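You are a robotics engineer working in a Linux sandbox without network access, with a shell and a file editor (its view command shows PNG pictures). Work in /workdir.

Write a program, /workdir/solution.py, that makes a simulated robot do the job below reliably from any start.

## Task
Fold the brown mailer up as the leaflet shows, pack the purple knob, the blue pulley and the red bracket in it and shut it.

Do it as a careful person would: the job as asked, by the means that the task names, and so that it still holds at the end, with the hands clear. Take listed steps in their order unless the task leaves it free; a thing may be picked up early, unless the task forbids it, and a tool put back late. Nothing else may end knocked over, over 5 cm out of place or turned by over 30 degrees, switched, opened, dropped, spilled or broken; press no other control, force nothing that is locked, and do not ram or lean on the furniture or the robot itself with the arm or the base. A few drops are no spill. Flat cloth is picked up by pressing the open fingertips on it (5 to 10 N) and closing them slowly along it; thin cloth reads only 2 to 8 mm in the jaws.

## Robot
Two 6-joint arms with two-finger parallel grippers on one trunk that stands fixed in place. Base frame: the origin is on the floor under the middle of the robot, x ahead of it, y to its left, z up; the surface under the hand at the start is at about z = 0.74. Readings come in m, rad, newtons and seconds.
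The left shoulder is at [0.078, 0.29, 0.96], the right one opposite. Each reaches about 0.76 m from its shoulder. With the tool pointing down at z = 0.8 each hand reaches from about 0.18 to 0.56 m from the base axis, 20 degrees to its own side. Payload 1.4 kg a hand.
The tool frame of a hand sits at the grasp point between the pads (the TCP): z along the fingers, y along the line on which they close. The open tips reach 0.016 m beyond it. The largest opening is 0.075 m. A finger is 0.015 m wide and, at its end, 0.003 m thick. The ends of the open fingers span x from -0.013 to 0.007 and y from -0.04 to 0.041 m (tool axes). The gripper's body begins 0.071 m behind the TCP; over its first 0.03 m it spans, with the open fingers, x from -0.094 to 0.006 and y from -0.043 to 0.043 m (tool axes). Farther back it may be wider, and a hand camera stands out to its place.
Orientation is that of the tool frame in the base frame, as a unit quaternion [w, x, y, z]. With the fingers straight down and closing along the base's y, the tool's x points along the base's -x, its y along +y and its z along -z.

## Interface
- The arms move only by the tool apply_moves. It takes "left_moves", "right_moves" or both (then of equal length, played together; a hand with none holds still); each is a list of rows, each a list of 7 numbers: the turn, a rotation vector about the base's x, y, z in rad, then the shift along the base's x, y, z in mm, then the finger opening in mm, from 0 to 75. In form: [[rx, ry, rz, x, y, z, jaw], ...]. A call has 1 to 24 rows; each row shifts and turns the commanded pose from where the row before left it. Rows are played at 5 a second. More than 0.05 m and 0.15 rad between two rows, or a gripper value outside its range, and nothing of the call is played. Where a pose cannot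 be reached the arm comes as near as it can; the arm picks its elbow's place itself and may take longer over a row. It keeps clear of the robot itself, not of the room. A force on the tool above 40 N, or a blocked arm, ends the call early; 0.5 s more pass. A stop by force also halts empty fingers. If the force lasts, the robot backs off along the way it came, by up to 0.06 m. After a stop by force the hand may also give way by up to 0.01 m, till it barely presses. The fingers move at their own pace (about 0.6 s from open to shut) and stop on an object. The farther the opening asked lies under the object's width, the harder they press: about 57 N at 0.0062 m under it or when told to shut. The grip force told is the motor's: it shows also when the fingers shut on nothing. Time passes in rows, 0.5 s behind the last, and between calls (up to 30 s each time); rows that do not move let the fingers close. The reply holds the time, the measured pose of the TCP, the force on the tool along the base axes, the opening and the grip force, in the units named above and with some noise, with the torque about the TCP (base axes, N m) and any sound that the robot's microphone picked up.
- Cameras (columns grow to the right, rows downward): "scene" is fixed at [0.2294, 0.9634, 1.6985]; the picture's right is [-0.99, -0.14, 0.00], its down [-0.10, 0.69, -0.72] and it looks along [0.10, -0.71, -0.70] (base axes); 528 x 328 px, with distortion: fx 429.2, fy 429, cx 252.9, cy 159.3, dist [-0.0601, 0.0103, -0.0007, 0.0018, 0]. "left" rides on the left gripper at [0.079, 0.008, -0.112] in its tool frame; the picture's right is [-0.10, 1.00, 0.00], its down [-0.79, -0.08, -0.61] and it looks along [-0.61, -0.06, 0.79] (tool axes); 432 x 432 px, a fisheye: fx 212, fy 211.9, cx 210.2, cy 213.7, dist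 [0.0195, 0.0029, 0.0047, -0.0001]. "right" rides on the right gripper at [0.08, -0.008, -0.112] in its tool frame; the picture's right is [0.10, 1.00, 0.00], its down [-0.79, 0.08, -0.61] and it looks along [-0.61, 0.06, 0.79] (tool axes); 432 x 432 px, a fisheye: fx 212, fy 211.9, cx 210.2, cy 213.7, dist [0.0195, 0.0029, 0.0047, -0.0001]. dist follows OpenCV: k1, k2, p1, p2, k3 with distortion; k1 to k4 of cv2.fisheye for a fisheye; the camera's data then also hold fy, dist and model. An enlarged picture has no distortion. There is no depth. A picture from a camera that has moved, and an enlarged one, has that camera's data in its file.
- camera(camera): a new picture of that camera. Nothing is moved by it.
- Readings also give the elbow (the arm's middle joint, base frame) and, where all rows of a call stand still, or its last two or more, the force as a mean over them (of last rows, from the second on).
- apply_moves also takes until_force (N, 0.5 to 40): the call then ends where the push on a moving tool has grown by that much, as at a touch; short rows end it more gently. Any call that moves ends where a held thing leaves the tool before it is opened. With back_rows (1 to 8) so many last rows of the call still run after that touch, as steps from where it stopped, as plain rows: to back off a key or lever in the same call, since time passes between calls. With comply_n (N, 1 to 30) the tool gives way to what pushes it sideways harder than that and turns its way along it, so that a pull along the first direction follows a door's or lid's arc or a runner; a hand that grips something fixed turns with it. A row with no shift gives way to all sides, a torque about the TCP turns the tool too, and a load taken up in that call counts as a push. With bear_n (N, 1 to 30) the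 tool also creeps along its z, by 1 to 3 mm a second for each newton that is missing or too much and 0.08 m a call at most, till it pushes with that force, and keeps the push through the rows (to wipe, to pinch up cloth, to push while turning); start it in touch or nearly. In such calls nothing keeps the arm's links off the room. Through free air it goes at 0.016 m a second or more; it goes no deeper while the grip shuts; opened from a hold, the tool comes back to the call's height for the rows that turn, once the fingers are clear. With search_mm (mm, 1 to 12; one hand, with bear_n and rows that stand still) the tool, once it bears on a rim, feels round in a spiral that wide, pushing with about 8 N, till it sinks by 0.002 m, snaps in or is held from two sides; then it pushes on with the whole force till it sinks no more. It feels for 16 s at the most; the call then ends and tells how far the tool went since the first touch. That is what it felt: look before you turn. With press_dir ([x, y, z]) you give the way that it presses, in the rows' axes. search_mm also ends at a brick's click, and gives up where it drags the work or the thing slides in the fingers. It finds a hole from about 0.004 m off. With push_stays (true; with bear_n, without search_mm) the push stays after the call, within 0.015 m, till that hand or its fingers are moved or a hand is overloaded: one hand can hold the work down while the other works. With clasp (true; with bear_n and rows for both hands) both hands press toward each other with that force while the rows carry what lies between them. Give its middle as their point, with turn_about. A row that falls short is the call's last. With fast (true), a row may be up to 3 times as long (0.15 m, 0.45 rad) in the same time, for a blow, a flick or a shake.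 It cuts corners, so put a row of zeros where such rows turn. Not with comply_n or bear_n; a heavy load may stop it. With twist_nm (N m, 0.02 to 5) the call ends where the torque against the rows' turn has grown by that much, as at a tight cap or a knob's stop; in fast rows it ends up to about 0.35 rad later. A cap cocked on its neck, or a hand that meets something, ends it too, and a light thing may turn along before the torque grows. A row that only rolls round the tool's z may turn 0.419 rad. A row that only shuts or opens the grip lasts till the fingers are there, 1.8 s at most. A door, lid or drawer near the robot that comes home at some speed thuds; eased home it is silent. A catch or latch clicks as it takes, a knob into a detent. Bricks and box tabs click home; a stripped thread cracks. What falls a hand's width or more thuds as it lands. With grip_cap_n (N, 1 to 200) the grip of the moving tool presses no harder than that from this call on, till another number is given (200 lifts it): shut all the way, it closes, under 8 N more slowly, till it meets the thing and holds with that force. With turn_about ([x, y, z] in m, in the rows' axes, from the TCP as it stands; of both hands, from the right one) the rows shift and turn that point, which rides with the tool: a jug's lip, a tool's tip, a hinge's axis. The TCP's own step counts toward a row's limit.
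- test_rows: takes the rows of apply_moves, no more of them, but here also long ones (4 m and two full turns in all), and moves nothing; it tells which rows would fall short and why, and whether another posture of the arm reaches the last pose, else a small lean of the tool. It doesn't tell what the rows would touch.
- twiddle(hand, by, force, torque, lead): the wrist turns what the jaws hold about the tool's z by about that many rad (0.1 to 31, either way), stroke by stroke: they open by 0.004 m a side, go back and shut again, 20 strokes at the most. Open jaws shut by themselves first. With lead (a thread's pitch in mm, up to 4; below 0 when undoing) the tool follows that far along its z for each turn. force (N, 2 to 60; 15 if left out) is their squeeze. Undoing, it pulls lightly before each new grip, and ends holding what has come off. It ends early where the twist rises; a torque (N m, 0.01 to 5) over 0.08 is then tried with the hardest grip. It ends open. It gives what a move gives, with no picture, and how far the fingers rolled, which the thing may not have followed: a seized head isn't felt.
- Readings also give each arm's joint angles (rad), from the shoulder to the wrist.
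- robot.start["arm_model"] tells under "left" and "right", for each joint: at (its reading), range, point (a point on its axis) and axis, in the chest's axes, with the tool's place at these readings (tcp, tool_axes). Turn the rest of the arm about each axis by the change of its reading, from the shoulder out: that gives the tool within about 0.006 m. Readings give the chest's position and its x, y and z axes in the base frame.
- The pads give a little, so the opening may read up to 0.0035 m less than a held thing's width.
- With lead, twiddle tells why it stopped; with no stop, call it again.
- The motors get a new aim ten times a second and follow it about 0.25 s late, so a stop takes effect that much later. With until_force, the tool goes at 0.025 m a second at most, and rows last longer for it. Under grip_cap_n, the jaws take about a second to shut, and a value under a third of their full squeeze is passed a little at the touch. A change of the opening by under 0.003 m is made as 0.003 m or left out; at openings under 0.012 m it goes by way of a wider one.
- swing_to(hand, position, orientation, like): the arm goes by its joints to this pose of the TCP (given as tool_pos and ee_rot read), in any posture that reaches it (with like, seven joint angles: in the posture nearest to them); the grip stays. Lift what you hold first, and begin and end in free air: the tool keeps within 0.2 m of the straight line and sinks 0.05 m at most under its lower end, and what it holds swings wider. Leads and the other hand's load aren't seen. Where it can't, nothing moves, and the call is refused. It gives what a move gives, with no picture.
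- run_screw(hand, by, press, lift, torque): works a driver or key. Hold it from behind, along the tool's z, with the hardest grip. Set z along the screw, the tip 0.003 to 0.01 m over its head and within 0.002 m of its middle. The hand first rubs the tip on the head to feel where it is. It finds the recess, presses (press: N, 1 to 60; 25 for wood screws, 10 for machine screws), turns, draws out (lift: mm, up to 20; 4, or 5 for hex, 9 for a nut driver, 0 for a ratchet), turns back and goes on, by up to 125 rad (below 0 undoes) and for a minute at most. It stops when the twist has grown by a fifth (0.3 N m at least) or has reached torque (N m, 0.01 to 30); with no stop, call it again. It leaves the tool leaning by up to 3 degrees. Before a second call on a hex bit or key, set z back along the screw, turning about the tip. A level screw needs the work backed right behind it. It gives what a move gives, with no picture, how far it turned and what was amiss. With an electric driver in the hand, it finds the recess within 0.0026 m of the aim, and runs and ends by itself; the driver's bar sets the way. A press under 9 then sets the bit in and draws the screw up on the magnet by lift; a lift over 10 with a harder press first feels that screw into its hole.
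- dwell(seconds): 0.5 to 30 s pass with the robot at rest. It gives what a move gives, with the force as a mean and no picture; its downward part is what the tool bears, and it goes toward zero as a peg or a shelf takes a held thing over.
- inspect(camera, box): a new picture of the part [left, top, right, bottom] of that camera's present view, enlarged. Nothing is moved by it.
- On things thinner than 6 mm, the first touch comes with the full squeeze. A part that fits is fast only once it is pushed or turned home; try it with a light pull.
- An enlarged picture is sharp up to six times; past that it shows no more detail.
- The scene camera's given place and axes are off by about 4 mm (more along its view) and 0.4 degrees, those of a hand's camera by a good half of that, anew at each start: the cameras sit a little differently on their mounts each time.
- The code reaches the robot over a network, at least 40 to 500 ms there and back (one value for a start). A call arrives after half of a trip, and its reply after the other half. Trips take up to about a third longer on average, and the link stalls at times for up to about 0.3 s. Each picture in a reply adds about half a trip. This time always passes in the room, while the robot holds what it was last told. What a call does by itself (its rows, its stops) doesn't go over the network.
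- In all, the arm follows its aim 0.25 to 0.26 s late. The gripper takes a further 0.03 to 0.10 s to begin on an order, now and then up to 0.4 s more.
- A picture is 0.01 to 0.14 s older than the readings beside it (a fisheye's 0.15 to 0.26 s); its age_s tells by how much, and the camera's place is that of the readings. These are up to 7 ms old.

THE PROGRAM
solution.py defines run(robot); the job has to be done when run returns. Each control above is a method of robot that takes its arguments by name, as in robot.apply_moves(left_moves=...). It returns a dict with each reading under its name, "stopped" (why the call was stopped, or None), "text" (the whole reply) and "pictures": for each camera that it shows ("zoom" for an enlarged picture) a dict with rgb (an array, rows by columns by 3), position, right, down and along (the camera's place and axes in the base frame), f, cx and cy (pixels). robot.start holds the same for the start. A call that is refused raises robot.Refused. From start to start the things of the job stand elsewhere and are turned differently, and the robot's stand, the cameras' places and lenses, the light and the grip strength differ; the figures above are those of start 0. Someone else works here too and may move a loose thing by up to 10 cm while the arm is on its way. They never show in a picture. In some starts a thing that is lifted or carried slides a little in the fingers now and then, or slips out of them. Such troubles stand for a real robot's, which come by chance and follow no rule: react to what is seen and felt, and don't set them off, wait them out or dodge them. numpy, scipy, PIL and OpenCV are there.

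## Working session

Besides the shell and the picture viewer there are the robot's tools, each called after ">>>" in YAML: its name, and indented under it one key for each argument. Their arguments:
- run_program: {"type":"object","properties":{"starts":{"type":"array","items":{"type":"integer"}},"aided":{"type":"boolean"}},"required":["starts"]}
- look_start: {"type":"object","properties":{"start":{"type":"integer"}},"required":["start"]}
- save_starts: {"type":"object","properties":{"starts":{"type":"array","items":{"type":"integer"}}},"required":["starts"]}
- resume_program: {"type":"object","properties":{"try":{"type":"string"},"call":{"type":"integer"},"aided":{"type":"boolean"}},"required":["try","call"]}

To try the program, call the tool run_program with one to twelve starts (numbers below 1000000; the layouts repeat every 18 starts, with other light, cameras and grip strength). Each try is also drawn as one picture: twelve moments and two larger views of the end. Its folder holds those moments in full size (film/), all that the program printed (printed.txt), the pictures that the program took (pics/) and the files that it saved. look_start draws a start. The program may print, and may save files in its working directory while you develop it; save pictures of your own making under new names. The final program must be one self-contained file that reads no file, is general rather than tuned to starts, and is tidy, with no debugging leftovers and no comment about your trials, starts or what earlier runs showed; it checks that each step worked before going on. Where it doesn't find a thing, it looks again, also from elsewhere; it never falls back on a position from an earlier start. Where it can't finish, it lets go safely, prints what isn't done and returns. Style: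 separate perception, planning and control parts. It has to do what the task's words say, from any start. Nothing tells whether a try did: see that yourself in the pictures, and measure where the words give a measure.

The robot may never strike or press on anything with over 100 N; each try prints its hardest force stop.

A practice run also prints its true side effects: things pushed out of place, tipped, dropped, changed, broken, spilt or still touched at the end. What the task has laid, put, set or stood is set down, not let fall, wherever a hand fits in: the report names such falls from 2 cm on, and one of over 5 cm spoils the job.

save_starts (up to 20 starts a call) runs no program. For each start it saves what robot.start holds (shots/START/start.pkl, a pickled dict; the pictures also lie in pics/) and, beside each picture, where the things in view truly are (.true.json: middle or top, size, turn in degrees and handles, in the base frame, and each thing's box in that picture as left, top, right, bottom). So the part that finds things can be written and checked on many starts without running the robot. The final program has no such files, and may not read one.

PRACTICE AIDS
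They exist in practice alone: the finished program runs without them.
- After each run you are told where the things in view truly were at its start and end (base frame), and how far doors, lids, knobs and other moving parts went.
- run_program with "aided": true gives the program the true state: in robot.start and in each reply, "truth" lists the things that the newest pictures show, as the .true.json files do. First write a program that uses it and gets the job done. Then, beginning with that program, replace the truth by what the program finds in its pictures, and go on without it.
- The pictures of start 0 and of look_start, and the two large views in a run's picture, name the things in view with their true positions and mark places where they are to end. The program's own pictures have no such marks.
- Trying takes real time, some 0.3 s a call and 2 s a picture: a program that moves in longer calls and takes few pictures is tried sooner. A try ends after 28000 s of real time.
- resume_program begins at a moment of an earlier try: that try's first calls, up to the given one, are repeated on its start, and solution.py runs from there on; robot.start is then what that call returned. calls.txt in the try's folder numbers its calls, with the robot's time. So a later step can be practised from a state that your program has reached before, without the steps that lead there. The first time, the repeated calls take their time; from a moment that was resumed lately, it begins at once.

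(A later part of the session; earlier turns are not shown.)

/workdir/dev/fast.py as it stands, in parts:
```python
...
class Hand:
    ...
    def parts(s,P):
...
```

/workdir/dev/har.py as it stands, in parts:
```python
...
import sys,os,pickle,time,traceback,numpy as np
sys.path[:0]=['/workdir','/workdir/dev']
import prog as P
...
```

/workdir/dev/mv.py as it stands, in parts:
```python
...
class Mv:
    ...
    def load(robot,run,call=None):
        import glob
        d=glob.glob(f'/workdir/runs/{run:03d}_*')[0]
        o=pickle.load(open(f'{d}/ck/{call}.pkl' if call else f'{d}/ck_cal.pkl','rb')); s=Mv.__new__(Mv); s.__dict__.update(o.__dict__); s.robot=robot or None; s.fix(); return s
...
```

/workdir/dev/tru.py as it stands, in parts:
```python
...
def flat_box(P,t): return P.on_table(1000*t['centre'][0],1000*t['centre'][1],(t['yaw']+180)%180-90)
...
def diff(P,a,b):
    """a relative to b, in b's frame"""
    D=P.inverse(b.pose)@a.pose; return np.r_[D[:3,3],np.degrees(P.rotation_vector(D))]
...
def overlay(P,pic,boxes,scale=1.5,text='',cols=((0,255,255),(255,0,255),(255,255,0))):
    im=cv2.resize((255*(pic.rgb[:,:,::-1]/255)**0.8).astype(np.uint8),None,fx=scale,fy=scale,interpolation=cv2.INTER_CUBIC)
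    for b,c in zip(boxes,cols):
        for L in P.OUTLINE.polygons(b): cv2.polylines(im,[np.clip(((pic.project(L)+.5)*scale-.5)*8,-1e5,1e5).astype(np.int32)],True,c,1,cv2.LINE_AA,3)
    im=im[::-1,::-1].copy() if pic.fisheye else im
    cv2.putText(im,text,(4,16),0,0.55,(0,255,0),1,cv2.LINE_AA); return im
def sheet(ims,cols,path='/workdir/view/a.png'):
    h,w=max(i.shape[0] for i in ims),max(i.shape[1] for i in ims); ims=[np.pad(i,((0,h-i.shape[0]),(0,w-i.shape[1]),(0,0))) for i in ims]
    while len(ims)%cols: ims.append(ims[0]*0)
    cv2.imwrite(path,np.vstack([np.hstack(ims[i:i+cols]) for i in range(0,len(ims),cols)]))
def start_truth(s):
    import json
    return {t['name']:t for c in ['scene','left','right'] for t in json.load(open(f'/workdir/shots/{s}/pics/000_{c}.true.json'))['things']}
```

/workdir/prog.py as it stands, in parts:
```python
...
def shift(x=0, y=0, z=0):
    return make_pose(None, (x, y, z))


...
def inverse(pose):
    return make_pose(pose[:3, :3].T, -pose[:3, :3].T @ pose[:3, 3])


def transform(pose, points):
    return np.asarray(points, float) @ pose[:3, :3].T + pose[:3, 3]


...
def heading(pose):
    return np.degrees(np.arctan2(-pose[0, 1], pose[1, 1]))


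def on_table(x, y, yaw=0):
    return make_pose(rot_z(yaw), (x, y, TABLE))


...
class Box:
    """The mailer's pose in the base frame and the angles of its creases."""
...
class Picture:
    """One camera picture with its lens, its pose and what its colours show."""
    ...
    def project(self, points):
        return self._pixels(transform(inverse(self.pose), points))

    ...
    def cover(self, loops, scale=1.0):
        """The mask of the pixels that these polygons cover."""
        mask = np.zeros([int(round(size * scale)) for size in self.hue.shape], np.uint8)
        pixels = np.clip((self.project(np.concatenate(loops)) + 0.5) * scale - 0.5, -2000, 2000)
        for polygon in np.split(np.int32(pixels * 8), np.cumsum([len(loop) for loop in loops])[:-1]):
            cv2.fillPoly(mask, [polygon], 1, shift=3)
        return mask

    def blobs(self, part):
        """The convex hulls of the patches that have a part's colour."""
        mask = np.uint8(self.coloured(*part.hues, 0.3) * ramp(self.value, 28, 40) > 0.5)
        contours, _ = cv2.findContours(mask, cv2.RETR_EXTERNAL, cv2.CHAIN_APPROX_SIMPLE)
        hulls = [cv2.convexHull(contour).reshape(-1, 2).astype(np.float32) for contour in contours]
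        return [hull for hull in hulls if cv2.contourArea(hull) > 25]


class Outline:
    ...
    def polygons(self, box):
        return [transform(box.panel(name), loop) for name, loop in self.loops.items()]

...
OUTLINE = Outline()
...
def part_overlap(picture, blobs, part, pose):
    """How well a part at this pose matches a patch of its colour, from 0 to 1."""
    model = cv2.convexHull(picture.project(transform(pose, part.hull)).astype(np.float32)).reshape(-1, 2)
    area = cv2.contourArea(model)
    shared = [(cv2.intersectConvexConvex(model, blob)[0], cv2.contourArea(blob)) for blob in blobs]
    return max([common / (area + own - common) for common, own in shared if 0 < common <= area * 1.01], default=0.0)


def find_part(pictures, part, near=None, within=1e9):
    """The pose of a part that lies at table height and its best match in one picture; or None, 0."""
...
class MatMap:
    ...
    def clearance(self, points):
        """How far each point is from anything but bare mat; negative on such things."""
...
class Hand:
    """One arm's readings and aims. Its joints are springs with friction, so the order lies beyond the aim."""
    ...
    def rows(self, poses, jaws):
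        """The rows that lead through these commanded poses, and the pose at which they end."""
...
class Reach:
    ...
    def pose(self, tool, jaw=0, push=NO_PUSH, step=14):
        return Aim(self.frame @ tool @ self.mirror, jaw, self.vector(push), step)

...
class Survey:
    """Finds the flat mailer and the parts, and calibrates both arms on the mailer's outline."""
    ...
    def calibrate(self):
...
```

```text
truly, at the start (base frame, m): brown mailer middle [0.327, 0.101, 0.741], turned -98.0 degrees; purple knob middle [0.488, 0.296, 0.75], turned -76.0 degrees; brown mailer inside top [0.331, 0.101, 0.743], turned -98.0 degrees; blue pulley middle [0.379, -0.214, 0.75], turned 84.0 degrees; red bracket middle [0.459, -0.208, 0.75], turned 30.0 degrees; brown mailer left outer wall middle [0.345, 0.228, 0.741], turned to 0.0 degrees (shut 90.0, open 0.0); brown mailer left wall top middle [0.35, 0.26, 0.741], turned to 0.0 degrees (shut 90.0, open 0.0); brown mailer left back ear middle [0.433, 0.209, 0.741], turned to 0.0 degrees (shut 90.0, open 0.0); brown mailer left front ear middle [0.256, 0.235, 0.741], turned to -0.0 degrees (shut 90.0, open 0.0); brown mailer left inner wall middle [0.354, 0.291, 0.741], turned to 0.0 degrees (shut 90.0, open 0.0); brown mailer back wall middle [0.416, 0.088, 0.741], turned to -0.0 degrees (shut 90.0, open 0.0); brown mailer front wall middle [0.237, 0.115, 0.741], turned to 0.0 degrees (shut 90.0, open 0.0); brown mailer right inner wall middle [0.299, -0.088, 0.741], turned to 0.0 degrees (shut 90.0, open 0.0); brown mailer right wall top middle [0.303, -0.057, 0.741], turned to 0.0 degrees (shut 90.0, open 0.0); brown mailer left lid wing middle [0.521, 0.182, 0.741], turned to 0.0 degrees (shut 90.0, open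 0.0); brown mailer right outer wall middle [0.308, -0.025, 0.741], turned to 0.0 degrees (shut 90.0, open 0.0)
truly, at the end (base frame, m): brown mailer middle [0.327, 0.101, 0.741], turned -98.0 degrees; purple knob middle [0.488, 0.296, 0.75], turned -76.0 degrees; brown mailer inside top [0.331, 0.101, 0.743], turned -98.0 degrees; blue pulley middle [0.379, -0.214, 0.75], turned 84.0 degrees; red bracket middle [0.459, -0.208, 0.75], turned 30.0 degrees; brown mailer left wall top middle [0.35, 0.26, 0.741], turned to 0.0 degrees (shut 90.0, open 0.0); brown mailer left inner wall middle [0.354, 0.291, 0.741], turned to 0.0 degrees (shut 90.0, open 0.0); brown mailer right back ear middle [0.397, -0.032, 0.741], turned to 0.0 degrees (shut 90.0, open 0.0); brown mailer left outer wall middle [0.345, 0.228, 0.741], turned to 0.0 degrees (shut 90.0, open 0.0); brown mailer right wall top middle [0.303, -0.057, 0.741], turned to 0.0 degrees (shut 90.0, open 0.0); brown mailer right inner wall middle [0.299, -0.088, 0.741], turned to 0.0 degrees (shut 90.0, open 0.0); brown mailer right outer wall middle [0.308, -0.025, 0.741], turned to 0.0 degrees (shut 90.0, open 0.0); brown mailer left back ear middle [0.433, 0.209, 0.741], turned to 0.0 degrees (shut 90.0, open 0.0); brown mailer right lid wing middle [0.49, -0.032, 0.741], turned to 0.0 degrees (shut 90.0, open 0.0); brown mailer left front ear middle [0.256, 0.235, 0.741], turned to -0.0 degrees (shut 90.0, open 0.0); brown mailer back wall middle [0.416, 0.088, 0.741], turned to -0.0 degrees (shut 90.0, open 0.0)
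truly, parts that move: brown mailer left outer wall turns from 90 (shut) to 0 (open) degrees: 0 at the start, 0 to 0 on the way, 0 at the end; brown mailer left wall top turns from 90 (shut) to 0 (open) degrees: 0 at the start, 0 to 0 on the way, 0 at the end; brown mailer left back ear turns from 90 (shut) to 0 (open) degrees: 0 at the start, 0 to 0 on the way, 0 at the end; brown mailer left front ear turns from 90 (shut) to 0 (open) degrees: -0 at the start, -0 to -0 on the way, -0 at the end; brown mailer left inner wall turns from 90 (shut) to 0 (open) degrees: 0 at the start, 0 to 0 on the way, 0 at the end; brown mailer back wall turns from 90 (shut) to 0 (open) degrees: -0 at the start, -0 to -0 on the way, -0 at the end; brown mailer front wall turns from 90 (shut) to 0 (open) degrees: 0 at the start, 0 to 0 on the way, 0 at the end; brown mailer right inner wall turns from 90 (shut) to 0 (open) degrees: 0 at the start, 0 to 0 on the way, 0 at the end
t 30.6 calls 28 cpu 2

start 15: the program ran to its end; ended at 21 s after 28 calls; force stops 0; side effects: none; picture: runs/061_start15/film.png
truly, at the start (base frame, m): brown mailer middle [0.252, 0.252, 0.741], turned -72.0 degrees; purple knob middle [0.203, 0.532, 0.75], turned 65.0 degrees; brown mailer inside top [0.256, 0.253, 0.743], turned -72.0 degrees; blue pulley middle [0.42, 0.09, 0.75], turned 65.0 degrees; red bracket middle [0.35, -0.079, 0.75], turned 15.0 degrees; brown mailer right inner wall middle [0.31, 0.069, 0.741], turned to 0.0 degrees (shut 90.0, open 0.0); brown mailer right wall top middle [0.301, 0.1, 0.741], turned to 0.0 degrees (shut 90.0, open 0.0); brown mailer right front ear middle [0.204, 0.108, 0.741], turned to -0.0 degrees (shut 90.0, open 0.0);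 brown mailer right outer wall middle [0.291, 0.13, 0.741], turned to 0.0 degrees (shut 90.0, open 0.0); brown mailer left back ear middle [0.3, 0.396, 0.741], turned to 0.0 degrees (shut 90.0, open 0.0); brown mailer left lid wing middle [0.391, 0.41, 0.741], turned to 0.0 degrees (shut 90.0, open 0.0); brown mailer left wall top middle [0.203, 0.404, 0.741], turned to 0.0 degrees (shut 90.0, open 0.0); brown mailer left outer wall middle [0.213, 0.373, 0.741], turned to 0.0 degrees (shut 90.0, open 0.0); mailer leaflet middle [0.479, 0.54, 0.873], turned -28.0 degrees; brown mailer right back ear middle [0.374, 0.163, 0.741], turned to 0.0 degrees (shut 90.0, open 0.0); brown mailer left inner wall middle [0.194, 0.435, 0.741], turned to 0.0 degrees (shut 90.0, open 0.0)
truly, at the end (base frame, m): brown mailer middle [0.252, 0.252, 0.741], turned -72.0 degrees; purple knob middle [0.203, 0.532, 0.75], turned 65.0 degrees; brown mailer inside top [0.256, 0.253, 0.743], turned -72.0 degrees; blue pulley middle [0.42, 0.09, 0.75], turned 65.0 degrees; red bracket middle [0.35, -0.079, 0.75], turned 15.0 degrees; brown mailer back wall middle [0.338, 0.279, 0.741], turned to -0.0 degrees (shut 90.0, open 0.0); brown mailer lid middle [0.423, 0.306, 0.741], turned to -0.0 degrees (shut 90.0, open 0.0); brown mailer right back ear middle [0.374, 0.163, 0.741], turned to 0.0 degrees (shut 90.0, open 0.0); brown mailer right lid wing middle [0.457, 0.204, 0.741], turned to 0.0 degrees (shut 90.0, open 0.0); brown mailer right outer wall middle [0.291, 0.13, 0.741], turned to 0.0 degrees (shut 90.0, open 0.0); brown mailer left back ear middle [0.3, 0.396, 0.741], turned to 0.0 degrees (shut 90.0, open 0.0); crank middle [0.506, -0.003, 0.766], turned 135.0 degrees; brown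 mailer left lid wing middle [0.391, 0.41, 0.741], turned to 0.0 degrees (shut 90.0, open 0.0); brown mailer right inner wall middle [0.31, 0.069, 0.741], turned to 0.0 degrees (shut 90.0, open 0.0); brown mailer tuck flap middle [0.504, 0.332, 0.741], turned to -0.0 degrees (shut 90.0, open 0.0); brown mailer right wall top middle [0.301, 0.1, 0.741], turned to 0.0 degrees (shut 90.0, open 0.0)
truly, parts that move: brown mailer right inner wall turns from 90 (shut) to 0 (open) degrees: 0 at the start, 0 to 0 on the way, 0 at the end; brown mailer right wall top turns from 90 (shut) to 0 (open) degrees: 0 at the start, 0 to 0 on the way, 0 at the end; brown mailer right front ear turns from 90 (shut) to 0 (open) degrees: -0 at the start, -0 to -0 on the way, -0 at the end; brown mailer right outer wall turns from 90 (shut) to 0 (open) degrees: 0 at the start, 0 to 0 on the way, 0 at the end; brown mailer left back ear turns from 90 (shut) to 0 (open) degrees: 0 at the start, 0 to 0 on the way, 0 at the end; brown mailer left lid wing turns from 90 (shut) to 0 (open) degrees: 0 at the start, 0 to 0 on the way, 0 at the end; brown mailer left wall top turns from 90 (shut) to 0 (open) degrees: 0 at the start, 0 to 0 on the way, 0 at the end; brown mailer left outer wall turns from 90 (shut) to 0 (open) degrees: 0 at the start, 0 to 0 on the way, 0 at the end
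t 21.1 calls 28 cpu 2

start 16: the program ran to its end; ended at 23 s after 28 calls; force stops 0; side effects: none; picture: runs/061_start16/film.png
truly, at the start (base frame, m): brown mailer middle [0.286, 0.096, 0.741], turned -111.0 degrees; purple knob middle [0.506, 0.277, 0.75], turned 40.0 degrees; brown mailer inside top [0.289, 0.095, 0.743], turned -111.0 degrees; blue pulley middle [0.436, -0.224, 0.75], turned -147.0 degrees; red bracket middle [0.216, -0.187, 0.75], turned -112.0 degrees; brown mailer left outer wall middle [0.331, 0.216, 0.741], turned to 0.0 degrees (shut 90.0, open 0.0); brown mailer left back ear middle [0.412, 0.179, 0.741], turned to 0.0 degrees (shut 90.0, open 0.0); brown mailer right back ear middle [0.326, -0.05, 0.741], turned to 0.0 degrees (shut 90.0, open 0.0); brown mailer left wall top middle [0.342, 0.246, 0.741], turned to 0.0 degrees (shut 90.0, open 0.0); brown mailer right inner wall middle [0.218, -0.083, 0.741], turned to 0.0 degrees (shut 90.0, open 0.0); brown mailer left inner wall middle [0.353, 0.276, 0.741], turned to 0.0 degrees (shut 90.0, open 0.0); brown mailer right wall top middle [0.229, -0.053, 0.741], turned to 0.0 degrees (shut 90.0, open 0.0); brown mailer back wall middle [0.371, 0.064, 0.741], turned to -0.0 degrees (shut 90.0, open 0.0); brown mailer right lid wing middle [0.417, -0.069, 0.741], turned to 0.0 degrees (shut 90.0, open 0.0); brown mailer right outer wall middle [0.241, -0.023, 0.741], turned to 0.0 degrees (shut 90.0, open 0.0); brown mailer left front ear middle [0.245, 0.242, 0.741], turned to -0.0 degrees (shut 90.0, open 0.0)
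truly, at the end (base frame, m): brown mailer middle [0.286, 0.096, 0.741], turned -111.0 degrees; purple knob middle [0.506, 0.277, 0.75], turned 40.0 degrees; brown mailer inside top [0.289, 0.095, 0.743], turned -111.0 degrees; blue pulley middle [0.436, -0.224, 0.75], turned -147.0 degrees; red bracket middle [0.216, -0.187, 0.75], turned -112.0 degrees; brown mailer left inner wall middle [0.353, 0.276, 0.741], turned to 0.0 degrees (shut 90.0, open 0.0); brown mailer left wall top middle [0.342, 0.246, 0.741], turned to 0.0 degrees (shut 90.0, open 0.0); brown mailer right back ear middle [0.326, -0.05, 0.741], turned to 0.0 degrees (shut 90.0, open 0.0); brown mailer left outer wall middle [0.331, 0.216, 0.741], turned to 0.0 degrees (shut 90.0, open 0.0); brown mailer right lid wing middle [0.417, -0.069, 0.741], turned to 0.0 degrees (shut 90.0, open 0.0); brown mailer left back ear middle [0.412, 0.179, 0.741], turned to 0.0 degrees (shut 90.0, open 0.0); brown mailer left front ear middle [0.245, 0.242, 0.741], turned to -0.0 degrees (shut 90.0, open 0.0); brown mailer right outer wall middle [0.241, -0.023, 0.741], turned to 0.0 degrees (shut 90.0, open 0.0); brown mailer right wall top middle [0.229, -0.053, 0.741], turned to 0.0 degrees (shut 90.0, open 0.0); brown mailer right inner wall middle [0.218, -0.083, 0.741], turned to 0.0 degrees (shut 90.0, open 0.0); brown mailer back wall middle [0.371, 0.064, 0.741], turned to -0.0 degrees (shut 90.0, open 0.0)
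truly, parts that move: brown mailer left outer wall turns from 90 (shut) to 0 (open) degrees: 0 at the start, 0 to 0 on the way, 0 at the end; brown mailer left back ear turns from 90 (shut) to 0 (open) degrees: 0 at the start, 0 to 0 on the way, 0 at the end; brown mailer right back ear turns from 90 (shut) to 0 (open) degrees: 0 at the start, 0 to 0 on the way, 0 at the end; brown mailer left wall top turns from 90 (shut) to 0 (open) degrees: 0 at the start, 0 to 0 on the way, 0 at the end; brown mailer right inner wall turns from 90 (shut) to 0 (open) degrees: 0 at the start, 0 to 0 on the way, 0 at the end; brown mailer left inner wall turns from 90 (shut) to 0 (open) degrees: 0 at the start, 0 to 0 on the way, 0 at the end; brown mailer right wall top turns from 90 (shut) to 0 (open) degrees: 0 at the start, 0 to 0 on the way, 0 at the end; brown mailer back wall turns from 90 (shut) to 0 (open) degrees: -0 at the start, -0 to -0 on the way, -0 at the end
t 22.8 calls 28 cpu 3

start 17: the program ran to its end; ended at 81 s after 84 calls; force stops 0; side effects: none; picture: runs/061_start17/film.png
truly, at the start (base frame, m): brown mailer middle [0.374, -0.089, 0.741], turned -88.0 degrees; purple knob middle [0.559, 0.2, 0.75], turned -150.0 degrees; brown mailer inside top [0.378, -0.089, 0.743], turned -88.0 degrees; blue pulley middle [0.263, -0.311, 0.75], turned 73.0 degrees; red bracket middle [0.521, -0.28, 0.75], turned 109.0 degrees; brown mailer left front ear middle [0.281, 0.03, 0.741], turned to -0.0 degrees (shut 90.0, open 0.0); brown mailer left wall top middle [0.369, 0.07, 0.741], turned to 0.0 degrees (shut 90.0, open 0.0); brown mailer left outer wall middle [0.37, 0.038, 0.741], turned to 0.0 degrees (shut 90.0, open 0.0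); brown mailer left inner wall middle [0.368, 0.102, 0.741], turned to 0.0 degrees (shut 90.0, open 0.0); brown mailer right front ear middle [0.288, -0.214, 0.741], turned to -0.0 degrees (shut 90.0, open 0.0); brown mailer right outer wall middle [0.377, -0.217, 0.741], turned to 0.0 degrees (shut 90.0, open 0.0); brown mailer right wall top middle [0.378, -0.249, 0.741], turned to 0.0 degrees (shut 90.0, open 0.0); brown mailer front wall middle [0.283, -0.092, 0.741], turned to 0.0 degrees (shut 90.0, open 0.0); brown mailer right inner wall middle [0.379, -0.281, 0.741], turned to 0.0 degrees (shut 90.0, open 0.0); brown mailer left back ear middle [0.459, 0.035, 0.741], turned to 0.0 degrees (shut 90.0, open 0.0); brown mailer right back ear middle [0.466, -0.209, 0.741], turned to 0.0 degrees (shut 90.0, open 0.0)
truly, at the end (base frame, m): brown mailer middle [0.374, -0.089, 0.741], turned -88.0 degrees; purple knob middle [0.559, 0.2, 0.75], turned -150.0 degrees; brown mailer inside top [0.378, -0.089, 0.743], turned -88.0 degrees; blue pulley middle [0.263, -0.311, 0.75], turned 73.0 degrees; red bracket middle [0.521, -0.28, 0.75], turned 109.0 degrees; brown mailer right outer wall middle [0.377, -0.217, 0.741], turned to 0.0 degrees (shut 90.0, open 0.0); brown mailer right back ear middle [0.466, -0.209, 0.741], turned to 0.0 degrees (shut 90.0, open 0.0); brown mailer right wall top middle [0.378, -0.249, 0.741], turned to 0.0 degrees (shut 90.0, open 0.0); brown mailer left inner wall middle [0.368, 0.102, 0.741], turned to 0.0 degrees (shut 90.0, open 0.0); brown mailer left wall top middle [0.369, 0.07, 0.741], turned to 0.0 degrees (shut 90.0, open 0.0); brown mailer right inner wall middle [0.379, -0.281, 0.741], turned to 0.0 degrees (shut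 90.0, open 0.0); brown mailer left back ear middle [0.459, 0.035, 0.741], turned to 0.0 degrees (shut 90.0, open 0.0); brown mailer left outer wall middle [0.37, 0.038, 0.741], turned to 0.0 degrees (shut 90.0, open 0.0); brown mailer right front ear middle [0.288, -0.214, 0.741], turned to -0.0 degrees (shut 90.0, open 0.0); brown mailer back wall middle [0.464, -0.087, 0.741], turned to -0.0 degrees (shut 90.0, open 0.0); brown mailer right lid wing middle [0.557, -0.193, 0.741], turned to 0.0 degrees (shut 90.0, open 0.0)
truly, parts that move: brown mailer left front ear turns from 90 (shut) to 0 (open) degrees: -0 at the start, -0 to -0 on the way, -0 at the end; brown mailer left wall top turns from 90 (shut) to 0 (open) degrees: 0 at the start, 0 to 0 on the way, 0 at the end; brown mailer left outer wall turns from 90 (shut) to 0 (open) degrees: 0 at the start, 0 to 0 on the way, 0 at the end; brown mailer left inner wall turns from 90 (shut) to 0 (open) degrees: 0 at the start, 0 to 0 on the way, 0 at the end; brown mailer right front ear turns from 90 (shut) to 0 (open) degrees: -0 at the start, -0 to -0 on the way, -0 at the end; brown mailer right outer wall turns from 90 (shut) to 0 (open) degrees: 0 at the start, 0 to 0 on the way, 0 at the end; brown mailer right wall top turns from 90 (shut) to 0 (open) degrees: 0 at the start, 0 to 0 on the way, 0 at the end; brown mailer front wall turns from 90 (shut) to 0 (open) degrees: 0 at the start, 0 to 0 on the way, 0 at the end
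While finding the mailer and the parts: the pictures of the flat mailer disagree
While finding the mailer and the parts: the pictures of the flat mailer disagree
t 80.2 calls 84 cpu 7
```

```bash
cd /workdir && cat > dev/an.py <<'E'
"""trace analysis"""
import sys,glob,pickle,numpy as np,cv2
sys.path[:0]=['/workdir','/workdir/dev']
import prog as P, tru
def rundir(r,s): return glob.glob(f'/workdir/runs/{int(r):03d}_start{s}')[0]
def trace(d): return [e for f in sorted(glob.glob(d+'/tr/*.pkl')) for e in pickle.load(open(f,'rb'))]
def ck(d,name): return pickle.load(open(glob.glob(d+f'/ck/*_{name}.pkl')[0],'rb'))[0]
def dirs(r): return sorted(glob.glob(f'/workdir/runs/{int(r):03d}_start*'),key=lambda d:int(d.split('start')[-1]))
def startno(d): return int(d.split('start')[-1])
E
cat > /tmp/a1.py <<'E'
import sys; sys.path.insert(0,'/workdir/dev')
from an import *
ims=[]
for d in dirs(61):
    s=startno(d); t=tru.start_truth(s)
    try: b=ck(d,'survey').bench
    except IndexError: print(s,'none'); continue
    T=P.Box(tru.flat_box(P,t['brown mailer'])); e=tru.diff(P,b.box,T)
    o=[]
    for p in P.PARTS:
        q=t[p.name]; m=b.parts[p.name]; rel=P.transform(P.inverse(b.box.pose),m[:3,3])-P.transform(P.inverse(T.pose),1000*np.array(q['centre']))
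        if p.grip_yaws: rel=P.transform(P.inverse(b.box.pose),P.transform(m,[0,-15,0]))-P.transform(P.inverse(T.pose),1000*np.array(q['centre']))
        o.append(tru.fmt(rel[:2])+(f' yaw {(P.heading(m)-135-q["yaw"]+180)%360-180:.0f}' if p.grip_yaws else ''))
    print(s,'box',tru.fmt(e),'parts',o,[len(h.arm.sightings) for h in b.hands])
    X,Y=np.meshgrid(np.arange(800,100,-4),np.arange(700,-650,-4),indexing='ij'); c=b.mat.clearance(np.stack([X,Y],-1))
    im=np.dstack([np.clip(-c*3+40,0,255)*(c<0),np.clip(c+90,0,255)*(c>0),0*c]).astype(np.uint8); px=lambda p:(int((700-p[1])/4),int((800-p[0])/4))
    for L in P.OUTLINE.polygons(b.box): cv2.polylines(im,[np.int32([px(p) for p in L])],True,(60,160,220),1)
    for m in b.parts.values(): cv2.circle(im,px(m[:3,3]),6,(0,0,255),1)
    for x in range(200,800,100):
        for y in range(-600,700,100): cv2.circle(im,px((x,y)),2 if y==0 or x==400 else 1,(255,255,255),-1)
    cv2.putText(im,str(s),(4,20),0,0.7,(0,255,255),2); ims.append(im)
tru.sheet(ims,4)
E
python3 /tmp/a1.py
```

```text
0 box 0,6,0,0,0,0 parts ['-1,2', '0,2', '-18,6 yaw 139'] [6, 6]
1 box 5,0,0,0,0,0 parts ['0,1', '0,1', '-1,-6 yaw -5'] [6, 6]
2 box 0,-7,0,0,0,-1 parts ['1,2', '2,1', '0,-3 yaw -2'] [6, 6]
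3 box -4,3,0,0,0,0 parts ['2,1', '-2,0', '0,1 yaw -1'] [4, 6]
6 box 2,5,0,0,0,-1 parts ['0,2', '2,1', '2,-2 yaw -5'] [6, 4]
9 box 6,-9,0,0,0,0 parts ['-1,2', '-1,2', '-1,3 yaw 0'] [6, 6]
10 box -8,4,0,0,0,0 parts ['-1,3', '1,2', '5,3 yaw -2'] [6, 5]
12 box -6,-1,0,0,0,-1 parts ['1,2', '0,-1', '4,-4 yaw -2'] [6, 6]
14 box -2,1,0,0,0,0 parts ['0,1', '2,0', '-4,-18 yaw 142'] [6, 6]
15 box -1,12,0,0,0,0 parts ['-1,4', '1,0', '2,0 yaw -2'] [5, 4]
16 box 0,3,0,0,0,0 parts ['2,1', '-3,-1', '0,-5 yaw 3'] [6, 6]
17 box 9,-11,0,0,0,0 parts ['-2,2', '1,0', '0,2 yaw 2'] [6, 6]
```

View /workdir/view/a.png

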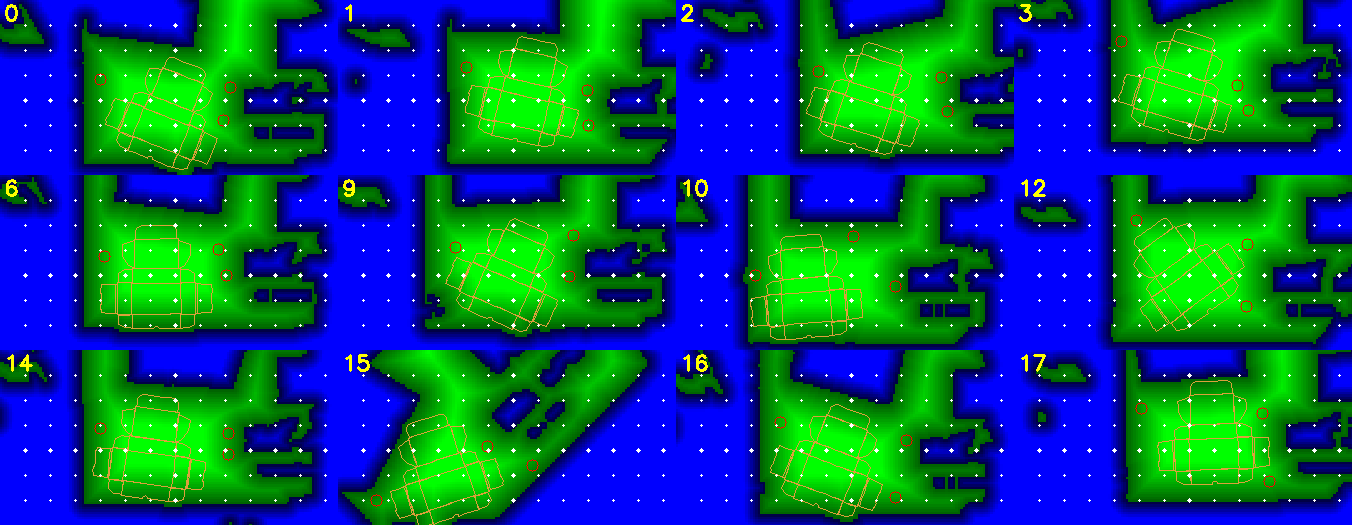

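```bash
cd /workdir && cat > dev/replay.py <<'E'
"""replays the survey of a run on its saved pictures"""
from an import *
class R:
    def __init__(s,d):
        s.start=pickle.load(open(f'/workdir/shots/{startno(d)%18}/start.pkl','rb')); s.tr=trace(d); s.i=0
    def nxt(s,kind,**kw):
        while not(s.tr[s.i]['kind']==kind and all(s.tr[s.i][k]==v for k,v in kw.items())): s.i+=1
        s.i+=1; return s.tr[s.i-1]
    def camera(s,camera):
        i=s.i
        if s.tr[i]['kind']=='raw' and s.tr[i]['camera']==camera: s.i+=1; e=s.tr[i]
        else: e=next((e for e in s.tr[i:i+3] if e['kind']=='raw' and e['camera']==camera),None) or s.nxt('raw',camera=camera)
        return {'pictures':{camera:e['data']}}
class B(P.Bench):
    def move(s,aims,*a,**k):
        e=s.driver.robot.nxt('move')
        for h in s.hands: h.joints=h.aim_joints=e['hands'][h.name]['joints']
E
cat > /tmp/a2.py <<'E'
import sys; sys.path.insert(0,'/workdir/dev')
from replay import *
ims=[]
fit0=P.fit_box
for s in map(int,sys.argv[1:]):
    b=B(R(rundir(61,s))); sv=P.Survey(b); log=[]
    def fit(pics,guess,*a,**k):
        r=fit0(pics,guess,*a,**k); log.append((pics[0],guess,r,tru.overlay(P,pics[0],[guess,r.box],0.62,f'{r.hits} {r.agreement:.2f}'))); return r
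    P.fit_box=fit; l0=P.Hand.learn
    def learn(h,c):
        m=l0(h,c); print(h.name[0],log[-1][2].hits,round(log[-1][2].agreement,2),m); return m
    P.Hand.learn=learn
    try: sv.calibrate()
    except P.Setback as e: print(e)
    P.Hand.learn=l0; ims+=[l[3] for l in log[2:]]
tru.sheet(ims,6)
E
python3 /tmp/a2.py 17
```

```text
l 150 0.89 [0.]
r 114 0.87 [0.1]
l 97 0.99 [1.  0.8]
r 122 0.96 [1.3 1.3]
l 175 0.89 [1.3 0.7 1. ]
r 127 0.88 [1.  1.8 1.2]
l 155 1.0 [1.5 1.1 1.2 2. ]
r 120 1.0 [1.3 2.1 1.3 1.3]
l 95 0.89 [3.2 1.6 1.8 3.2 8.2]
r 113 0.99 [1.7 2.  1.5 1.1 1. ]
l 193 0.99 [ 2.4  1.1  1.9  2.8 10.5  2.4]
r 147 0.99 [1.6 2.4 1.3 1.4 1.  1.5]
the pictures of the flat mailer disagree
```

View /workdir/view/a.png

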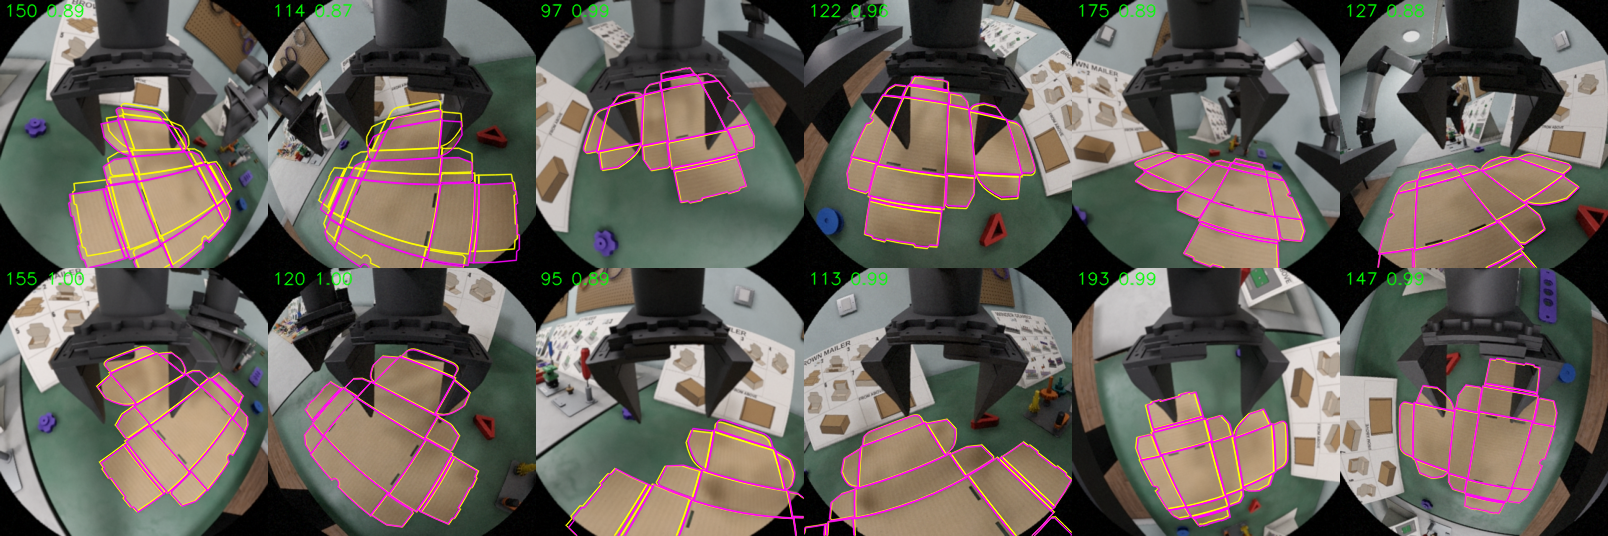

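```bash
cd /workdir && cat > /tmp/a3.py <<'E'
import sys; sys.path.insert(0,'/workdir/dev')
from replay import *
ims=[]; fit0=P.fit_box
for s in (3,6,15,10):
    b=B(R(rundir(61,s))); sv=P.Survey(b); log=[]
    def fit(pics,guess,*a,**k):
        r=fit0(pics,guess,*a,**k); log.append(r)
        if len(log)>2 and not(r.hits>=85 and r.agreement>=.78): ims.append(tru.overlay(P,pics[0],[guess,r.box],0.55,f'{s}.{len(log)} {r.hits} {r.agreement:.2f}'))
        return r
    P.fit_box=fit; sv.calibrate()
P.fit_box=fit0; ims=ims[::2]
for s in (0,14):
    b=B(R(rundir(61,s))); sv=P.Survey(b); sv.calibrate(); part=P.PARTS[2]; m,ov=P.find_part(sv.pictures,part); q=tru.start_truth(s)[part.name]
    T=P.on_table(1000*q['centre'][0],1000*q['centre'][1],q['yaw']+135)@P.shift(0,15); T=b.box.pose@P.inverse(tru.flat_box(P,tru.start_truth(s)['brown mailer']))@T
    o=lambda M:np.array([P.part_overlap(p,p.blobs(part),part,M) for p in sv.pictures])
    print(s,(100*o(m)).round(),(100*o(T)).round(),(o(m)**2).sum(),(o(T)**2).sum())
    for i in np.argsort(-o(m))[:3]:
        p=sv.pictures[i]; c=p.project(m[:3,3]); im=cv2.resize(cv2.getRectSubPix(p.rgb[:,:,::-1].astype(np.uint8),(79,79),tuple(c)),None,fx=3,fy=3,interpolation=cv2.INTER_CUBIC)
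        for M,col in ((m,(255,0,255)),(T,(0,255,255))): cv2.polylines(im,[np.int32((cv2.convexHull(p.project(P.transform(M,part.hull)).astype('f4')).reshape(-1,2)-c+39.5)*3)],True,col,1)
        ims.append(im)
tru.sheet(ims,7)
E
python3 /tmp/a3.py
```

```text
0 [62. 64.  0. 73. 77.  0. 29. 67.  0. 62. 72. 64.] [68. 72.  0. 68. 81.  0. 34. 72.  0. 71. 72. 59.] 3.754432628177247 4.111204740447102
14 [72. 24.  0.  0. 76.  0. 71. 65.  0. 72. 76.  0.] [75. 16.  0.  0. 71.  0. 76. 74.  0. 77. 81.  0.] 3.174319891361453 3.477799630523837
```

View /workdir/view/a.png

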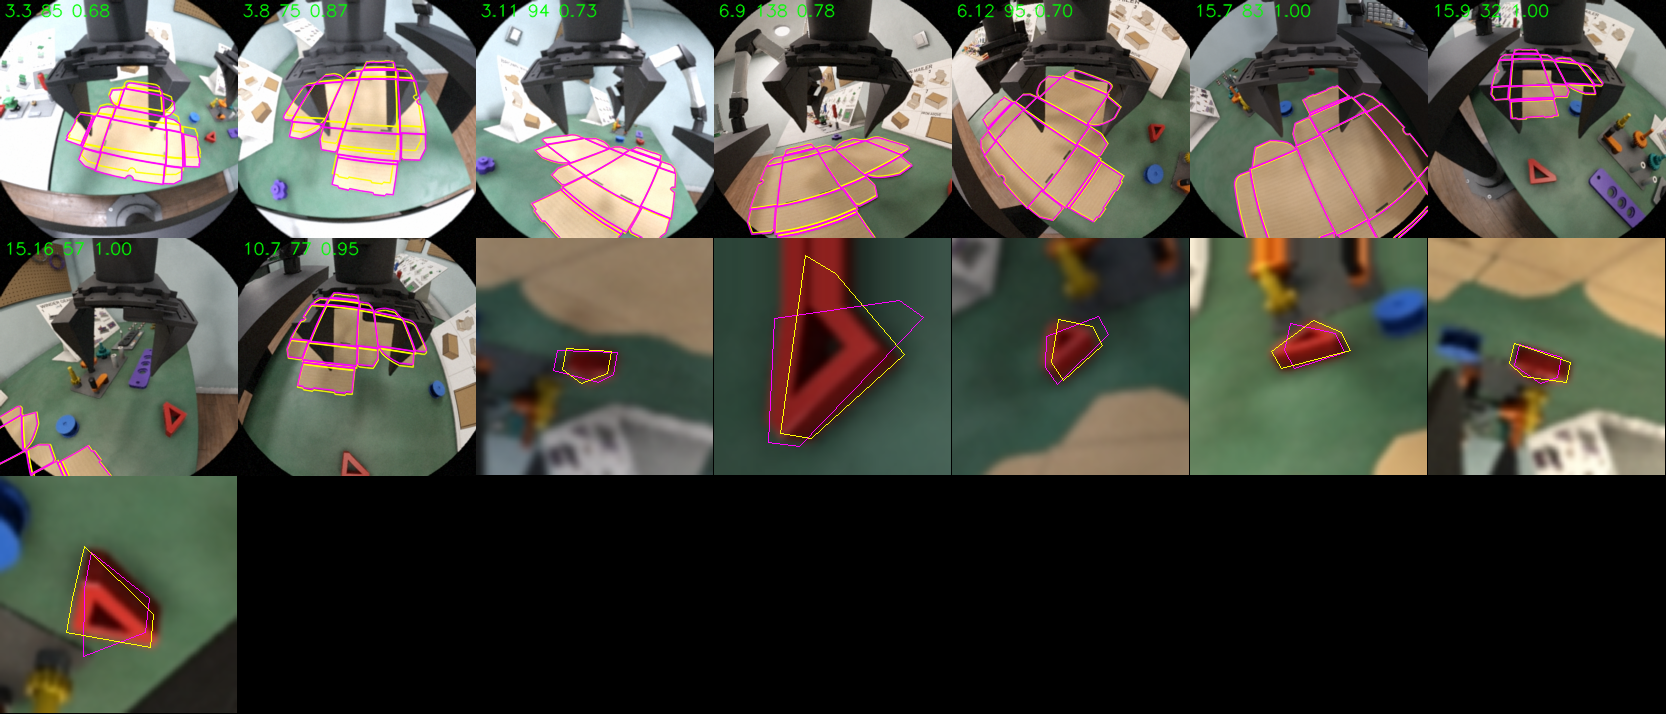

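```bash
cd /workdir && cat > /tmp/a4.py <<'E'
import sys; sys.path.insert(0,'/workdir/dev')
from an import *
for d in dirs(61):
    s=startno(d); tr=trace(d); b=ck(d,'survey').bench; mv=None; rows={}
    for e in tr:
        if e['kind']=='move': mv=e
        if e['kind']=='raw' and mv and e['camera']!='scene':
            h=b.hands[e['camera']=='right']; p=P.Picture(e['data'],h.arm.camera(mv['hands'][h.name]['joints'])); m=p.cover(P.OUTLINE.polygons(b.box)); K=np.ones((7,7),np.uint8)
            ok=np.zeros_like(m); ok[30:235,60:372]=1
            inn=(cv2.erode(m,K)&ok)>0; out=(cv2.dilate(m,K,iterations=4)&(1-cv2.dilate(m,K,iterations=2))&ok)>0
            g=rows.setdefault(h.name[0],[[],[]])
            for k,M in enumerate((inn,out)): g[k].append(np.c_[p.hue[M],100*p.saturation[M],p.value[M],p.card[M],p.background[M]])
    for k,(a,o) in rows.items():
        a,o=np.vstack(a),np.vstack(o); q=lambda x:tru.fmt(np.percentile(x,[5,50,95]))
        if a[:,3].mean()<.95 or o[:,4].mean()<.9: print(s,k,'card',q(a[:,0]),'|',q(a[:,1]),'|',q(a[:,2]),f'{a[:,3].mean():.2f}','  mat',q(o[:,0]),'|',q(o[:,1]),'|',q(o[:,2]),f'{o[:,4].mean():.2f}')
E
python3 /tmp/a4.py
```

```text
0 l card 14,15,17 | 28,33,40 | 101,145,182 0.97   mat 68,78,87 | 19,31,43 | 21,74,118 0.90
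0 r card 16,18,19 | 26,30,39 | 85,152,176 0.95   mat 16,78,89 | 17,32,39 | 22,85,118 0.90
2 r card 16,16,17 | 38,43,48 | 124,178,203 0.97   mat 14,56,67 | 6,23,33 | 11,94,159 0.87
3 l card 16,17,25 | 19,29,34 | 194,242,255 0.80   mat 68,78,85 | 15,27,34 | 99,151,194 0.93
3 r card 16,17,18 | 24,28,34 | 138,198,223 0.90   mat 16,77,106 | 7,24,32 | 77,128,178 0.91
6 l card 14,15,16 | 45,49,54 | 108,149,177 0.98   mat 11,53,60 | 16,28,49 | 8,74,117 0.78
6 r card 15,16,16 | 40,45,50 | 132,179,201 0.98   mat 11,52,58 | 11,24,48 | 28,99,152 0.75
9 l card 15,16,17 | 40,44,49 | 125,163,192 0.98   mat 15,61,66 | 15,25,41 | 39,87,127 0.88
9 r card 15,16,17 | 38,44,50 | 113,166,195 0.97   mat 12,57,63 | 10,24,43 | 44,91,137 0.85
10 r card 16,17,18 | 37,42,48 | 122,160,185 0.97   mat 13,63,68 | 5,24,42 | 31,88,145 0.87
14 l card 17,18,18 | 40,44,50 | 145,192,226 0.98   mat 18,61,68 | 11,27,38 | 42,111,146 0.90
14 r card 18,19,19 | 36,40,46 | 122,174,206 0.97   mat 15,60,70 | 5,25,40 | 55,107,165 0.85
15 r card 15,17,17 | 39,43,56 | 108,180,219 0.98   mat 15,58,64 | 11,24,45 | 26,102,194 0.84
16 l card 15,16,16 | 40,45,50 | 129,168,196 0.99   mat 16,59,64 | 14,24,36 | 27,90,131 0.90
16 r card 15,16,16 | 38,43,49 | 136,200,227 0.98   mat 12,55,60 | 10,23,40 | 36,109,160 0.90
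17 l card 15,16,17 | 35,38,44 | 122,161,186 0.98   mat 11,71,75 | 7,28,38 | 36,81,170 0.90
17 r card 15,16,17 | 34,39,45 | 95,136,159 0.97   mat 11,70,79 | 6,23,35 | 43,79,167 0.88
```

```bash
cd /workdir && cat > /tmp/a5.py <<'E'
import sys; sys.path.insert(0,'/workdir/dev')
from an import *
A=[]
for d in dirs(61):
    s=startno(d); tr=trace(d); b=ck(d,'survey').bench; mv=None
    for e in tr[:70]:
        if e['kind']=='move': mv=e
        if e['kind']=='raw' and mv and e['camera']!='scene':
            h=b.hands[e['camera']=='right']; p=P.Picture(e['data'],h.arm.camera(mv['hands'][h.name]['joints'])); m=p.cover(P.OUTLINE.polygons(b.box)); K=np.ones((7,7),np.uint8)
            ok=np.zeros_like(m); ok[30:235,60:372]=1; inn=((cv2.erode(m,K)&ok)>0)&(p.value<245)
            if inn.sum()<500: continue
            L=np.log((p.rgb[...,[0,2]]+1)/(p.rgb[...,1:2]+1)); mat=(p.mat>.9)&(p.value>50)
            A.append((s,h.side,*np.median(L[inn],0),*np.median(L[mat],0),*np.median(L[p.card*(p.value>90)*(p.value<245)>.9],0)))
A=np.array(A); np.set_printoptions(precision=3)
print('card',A[:,2:4].mean(0),A[:,2:4].std(0),'mat',A[:,4:6].mean(0),A[:,4:6].std(0),'card-mat',(A[:,2:4]-A[:,4:6]).std(0),np.abs(A[:,2:4]-A[:,4:6]-(A[:,2:4]-A[:,4:6]).mean(0)).max(0),'card-cardlike',(A[:,2:4]-A[:,6:8]).std(0))
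print(A[:,2:6].min(0),A[:,2:6].max(0))
E
python3 /tmp/a5.py
```

```text
card [ 0.197 -0.313] [0.032 0.048] mat [-0.296 -0.239] [0.044 0.053] card-mat [0.035 0.024] [0.091 0.061] card-cardlike [0.005 0.012]
[ 0.118 -0.412 -0.424 -0.332] [ 0.29  -0.19  -0.189 -0.111]
```

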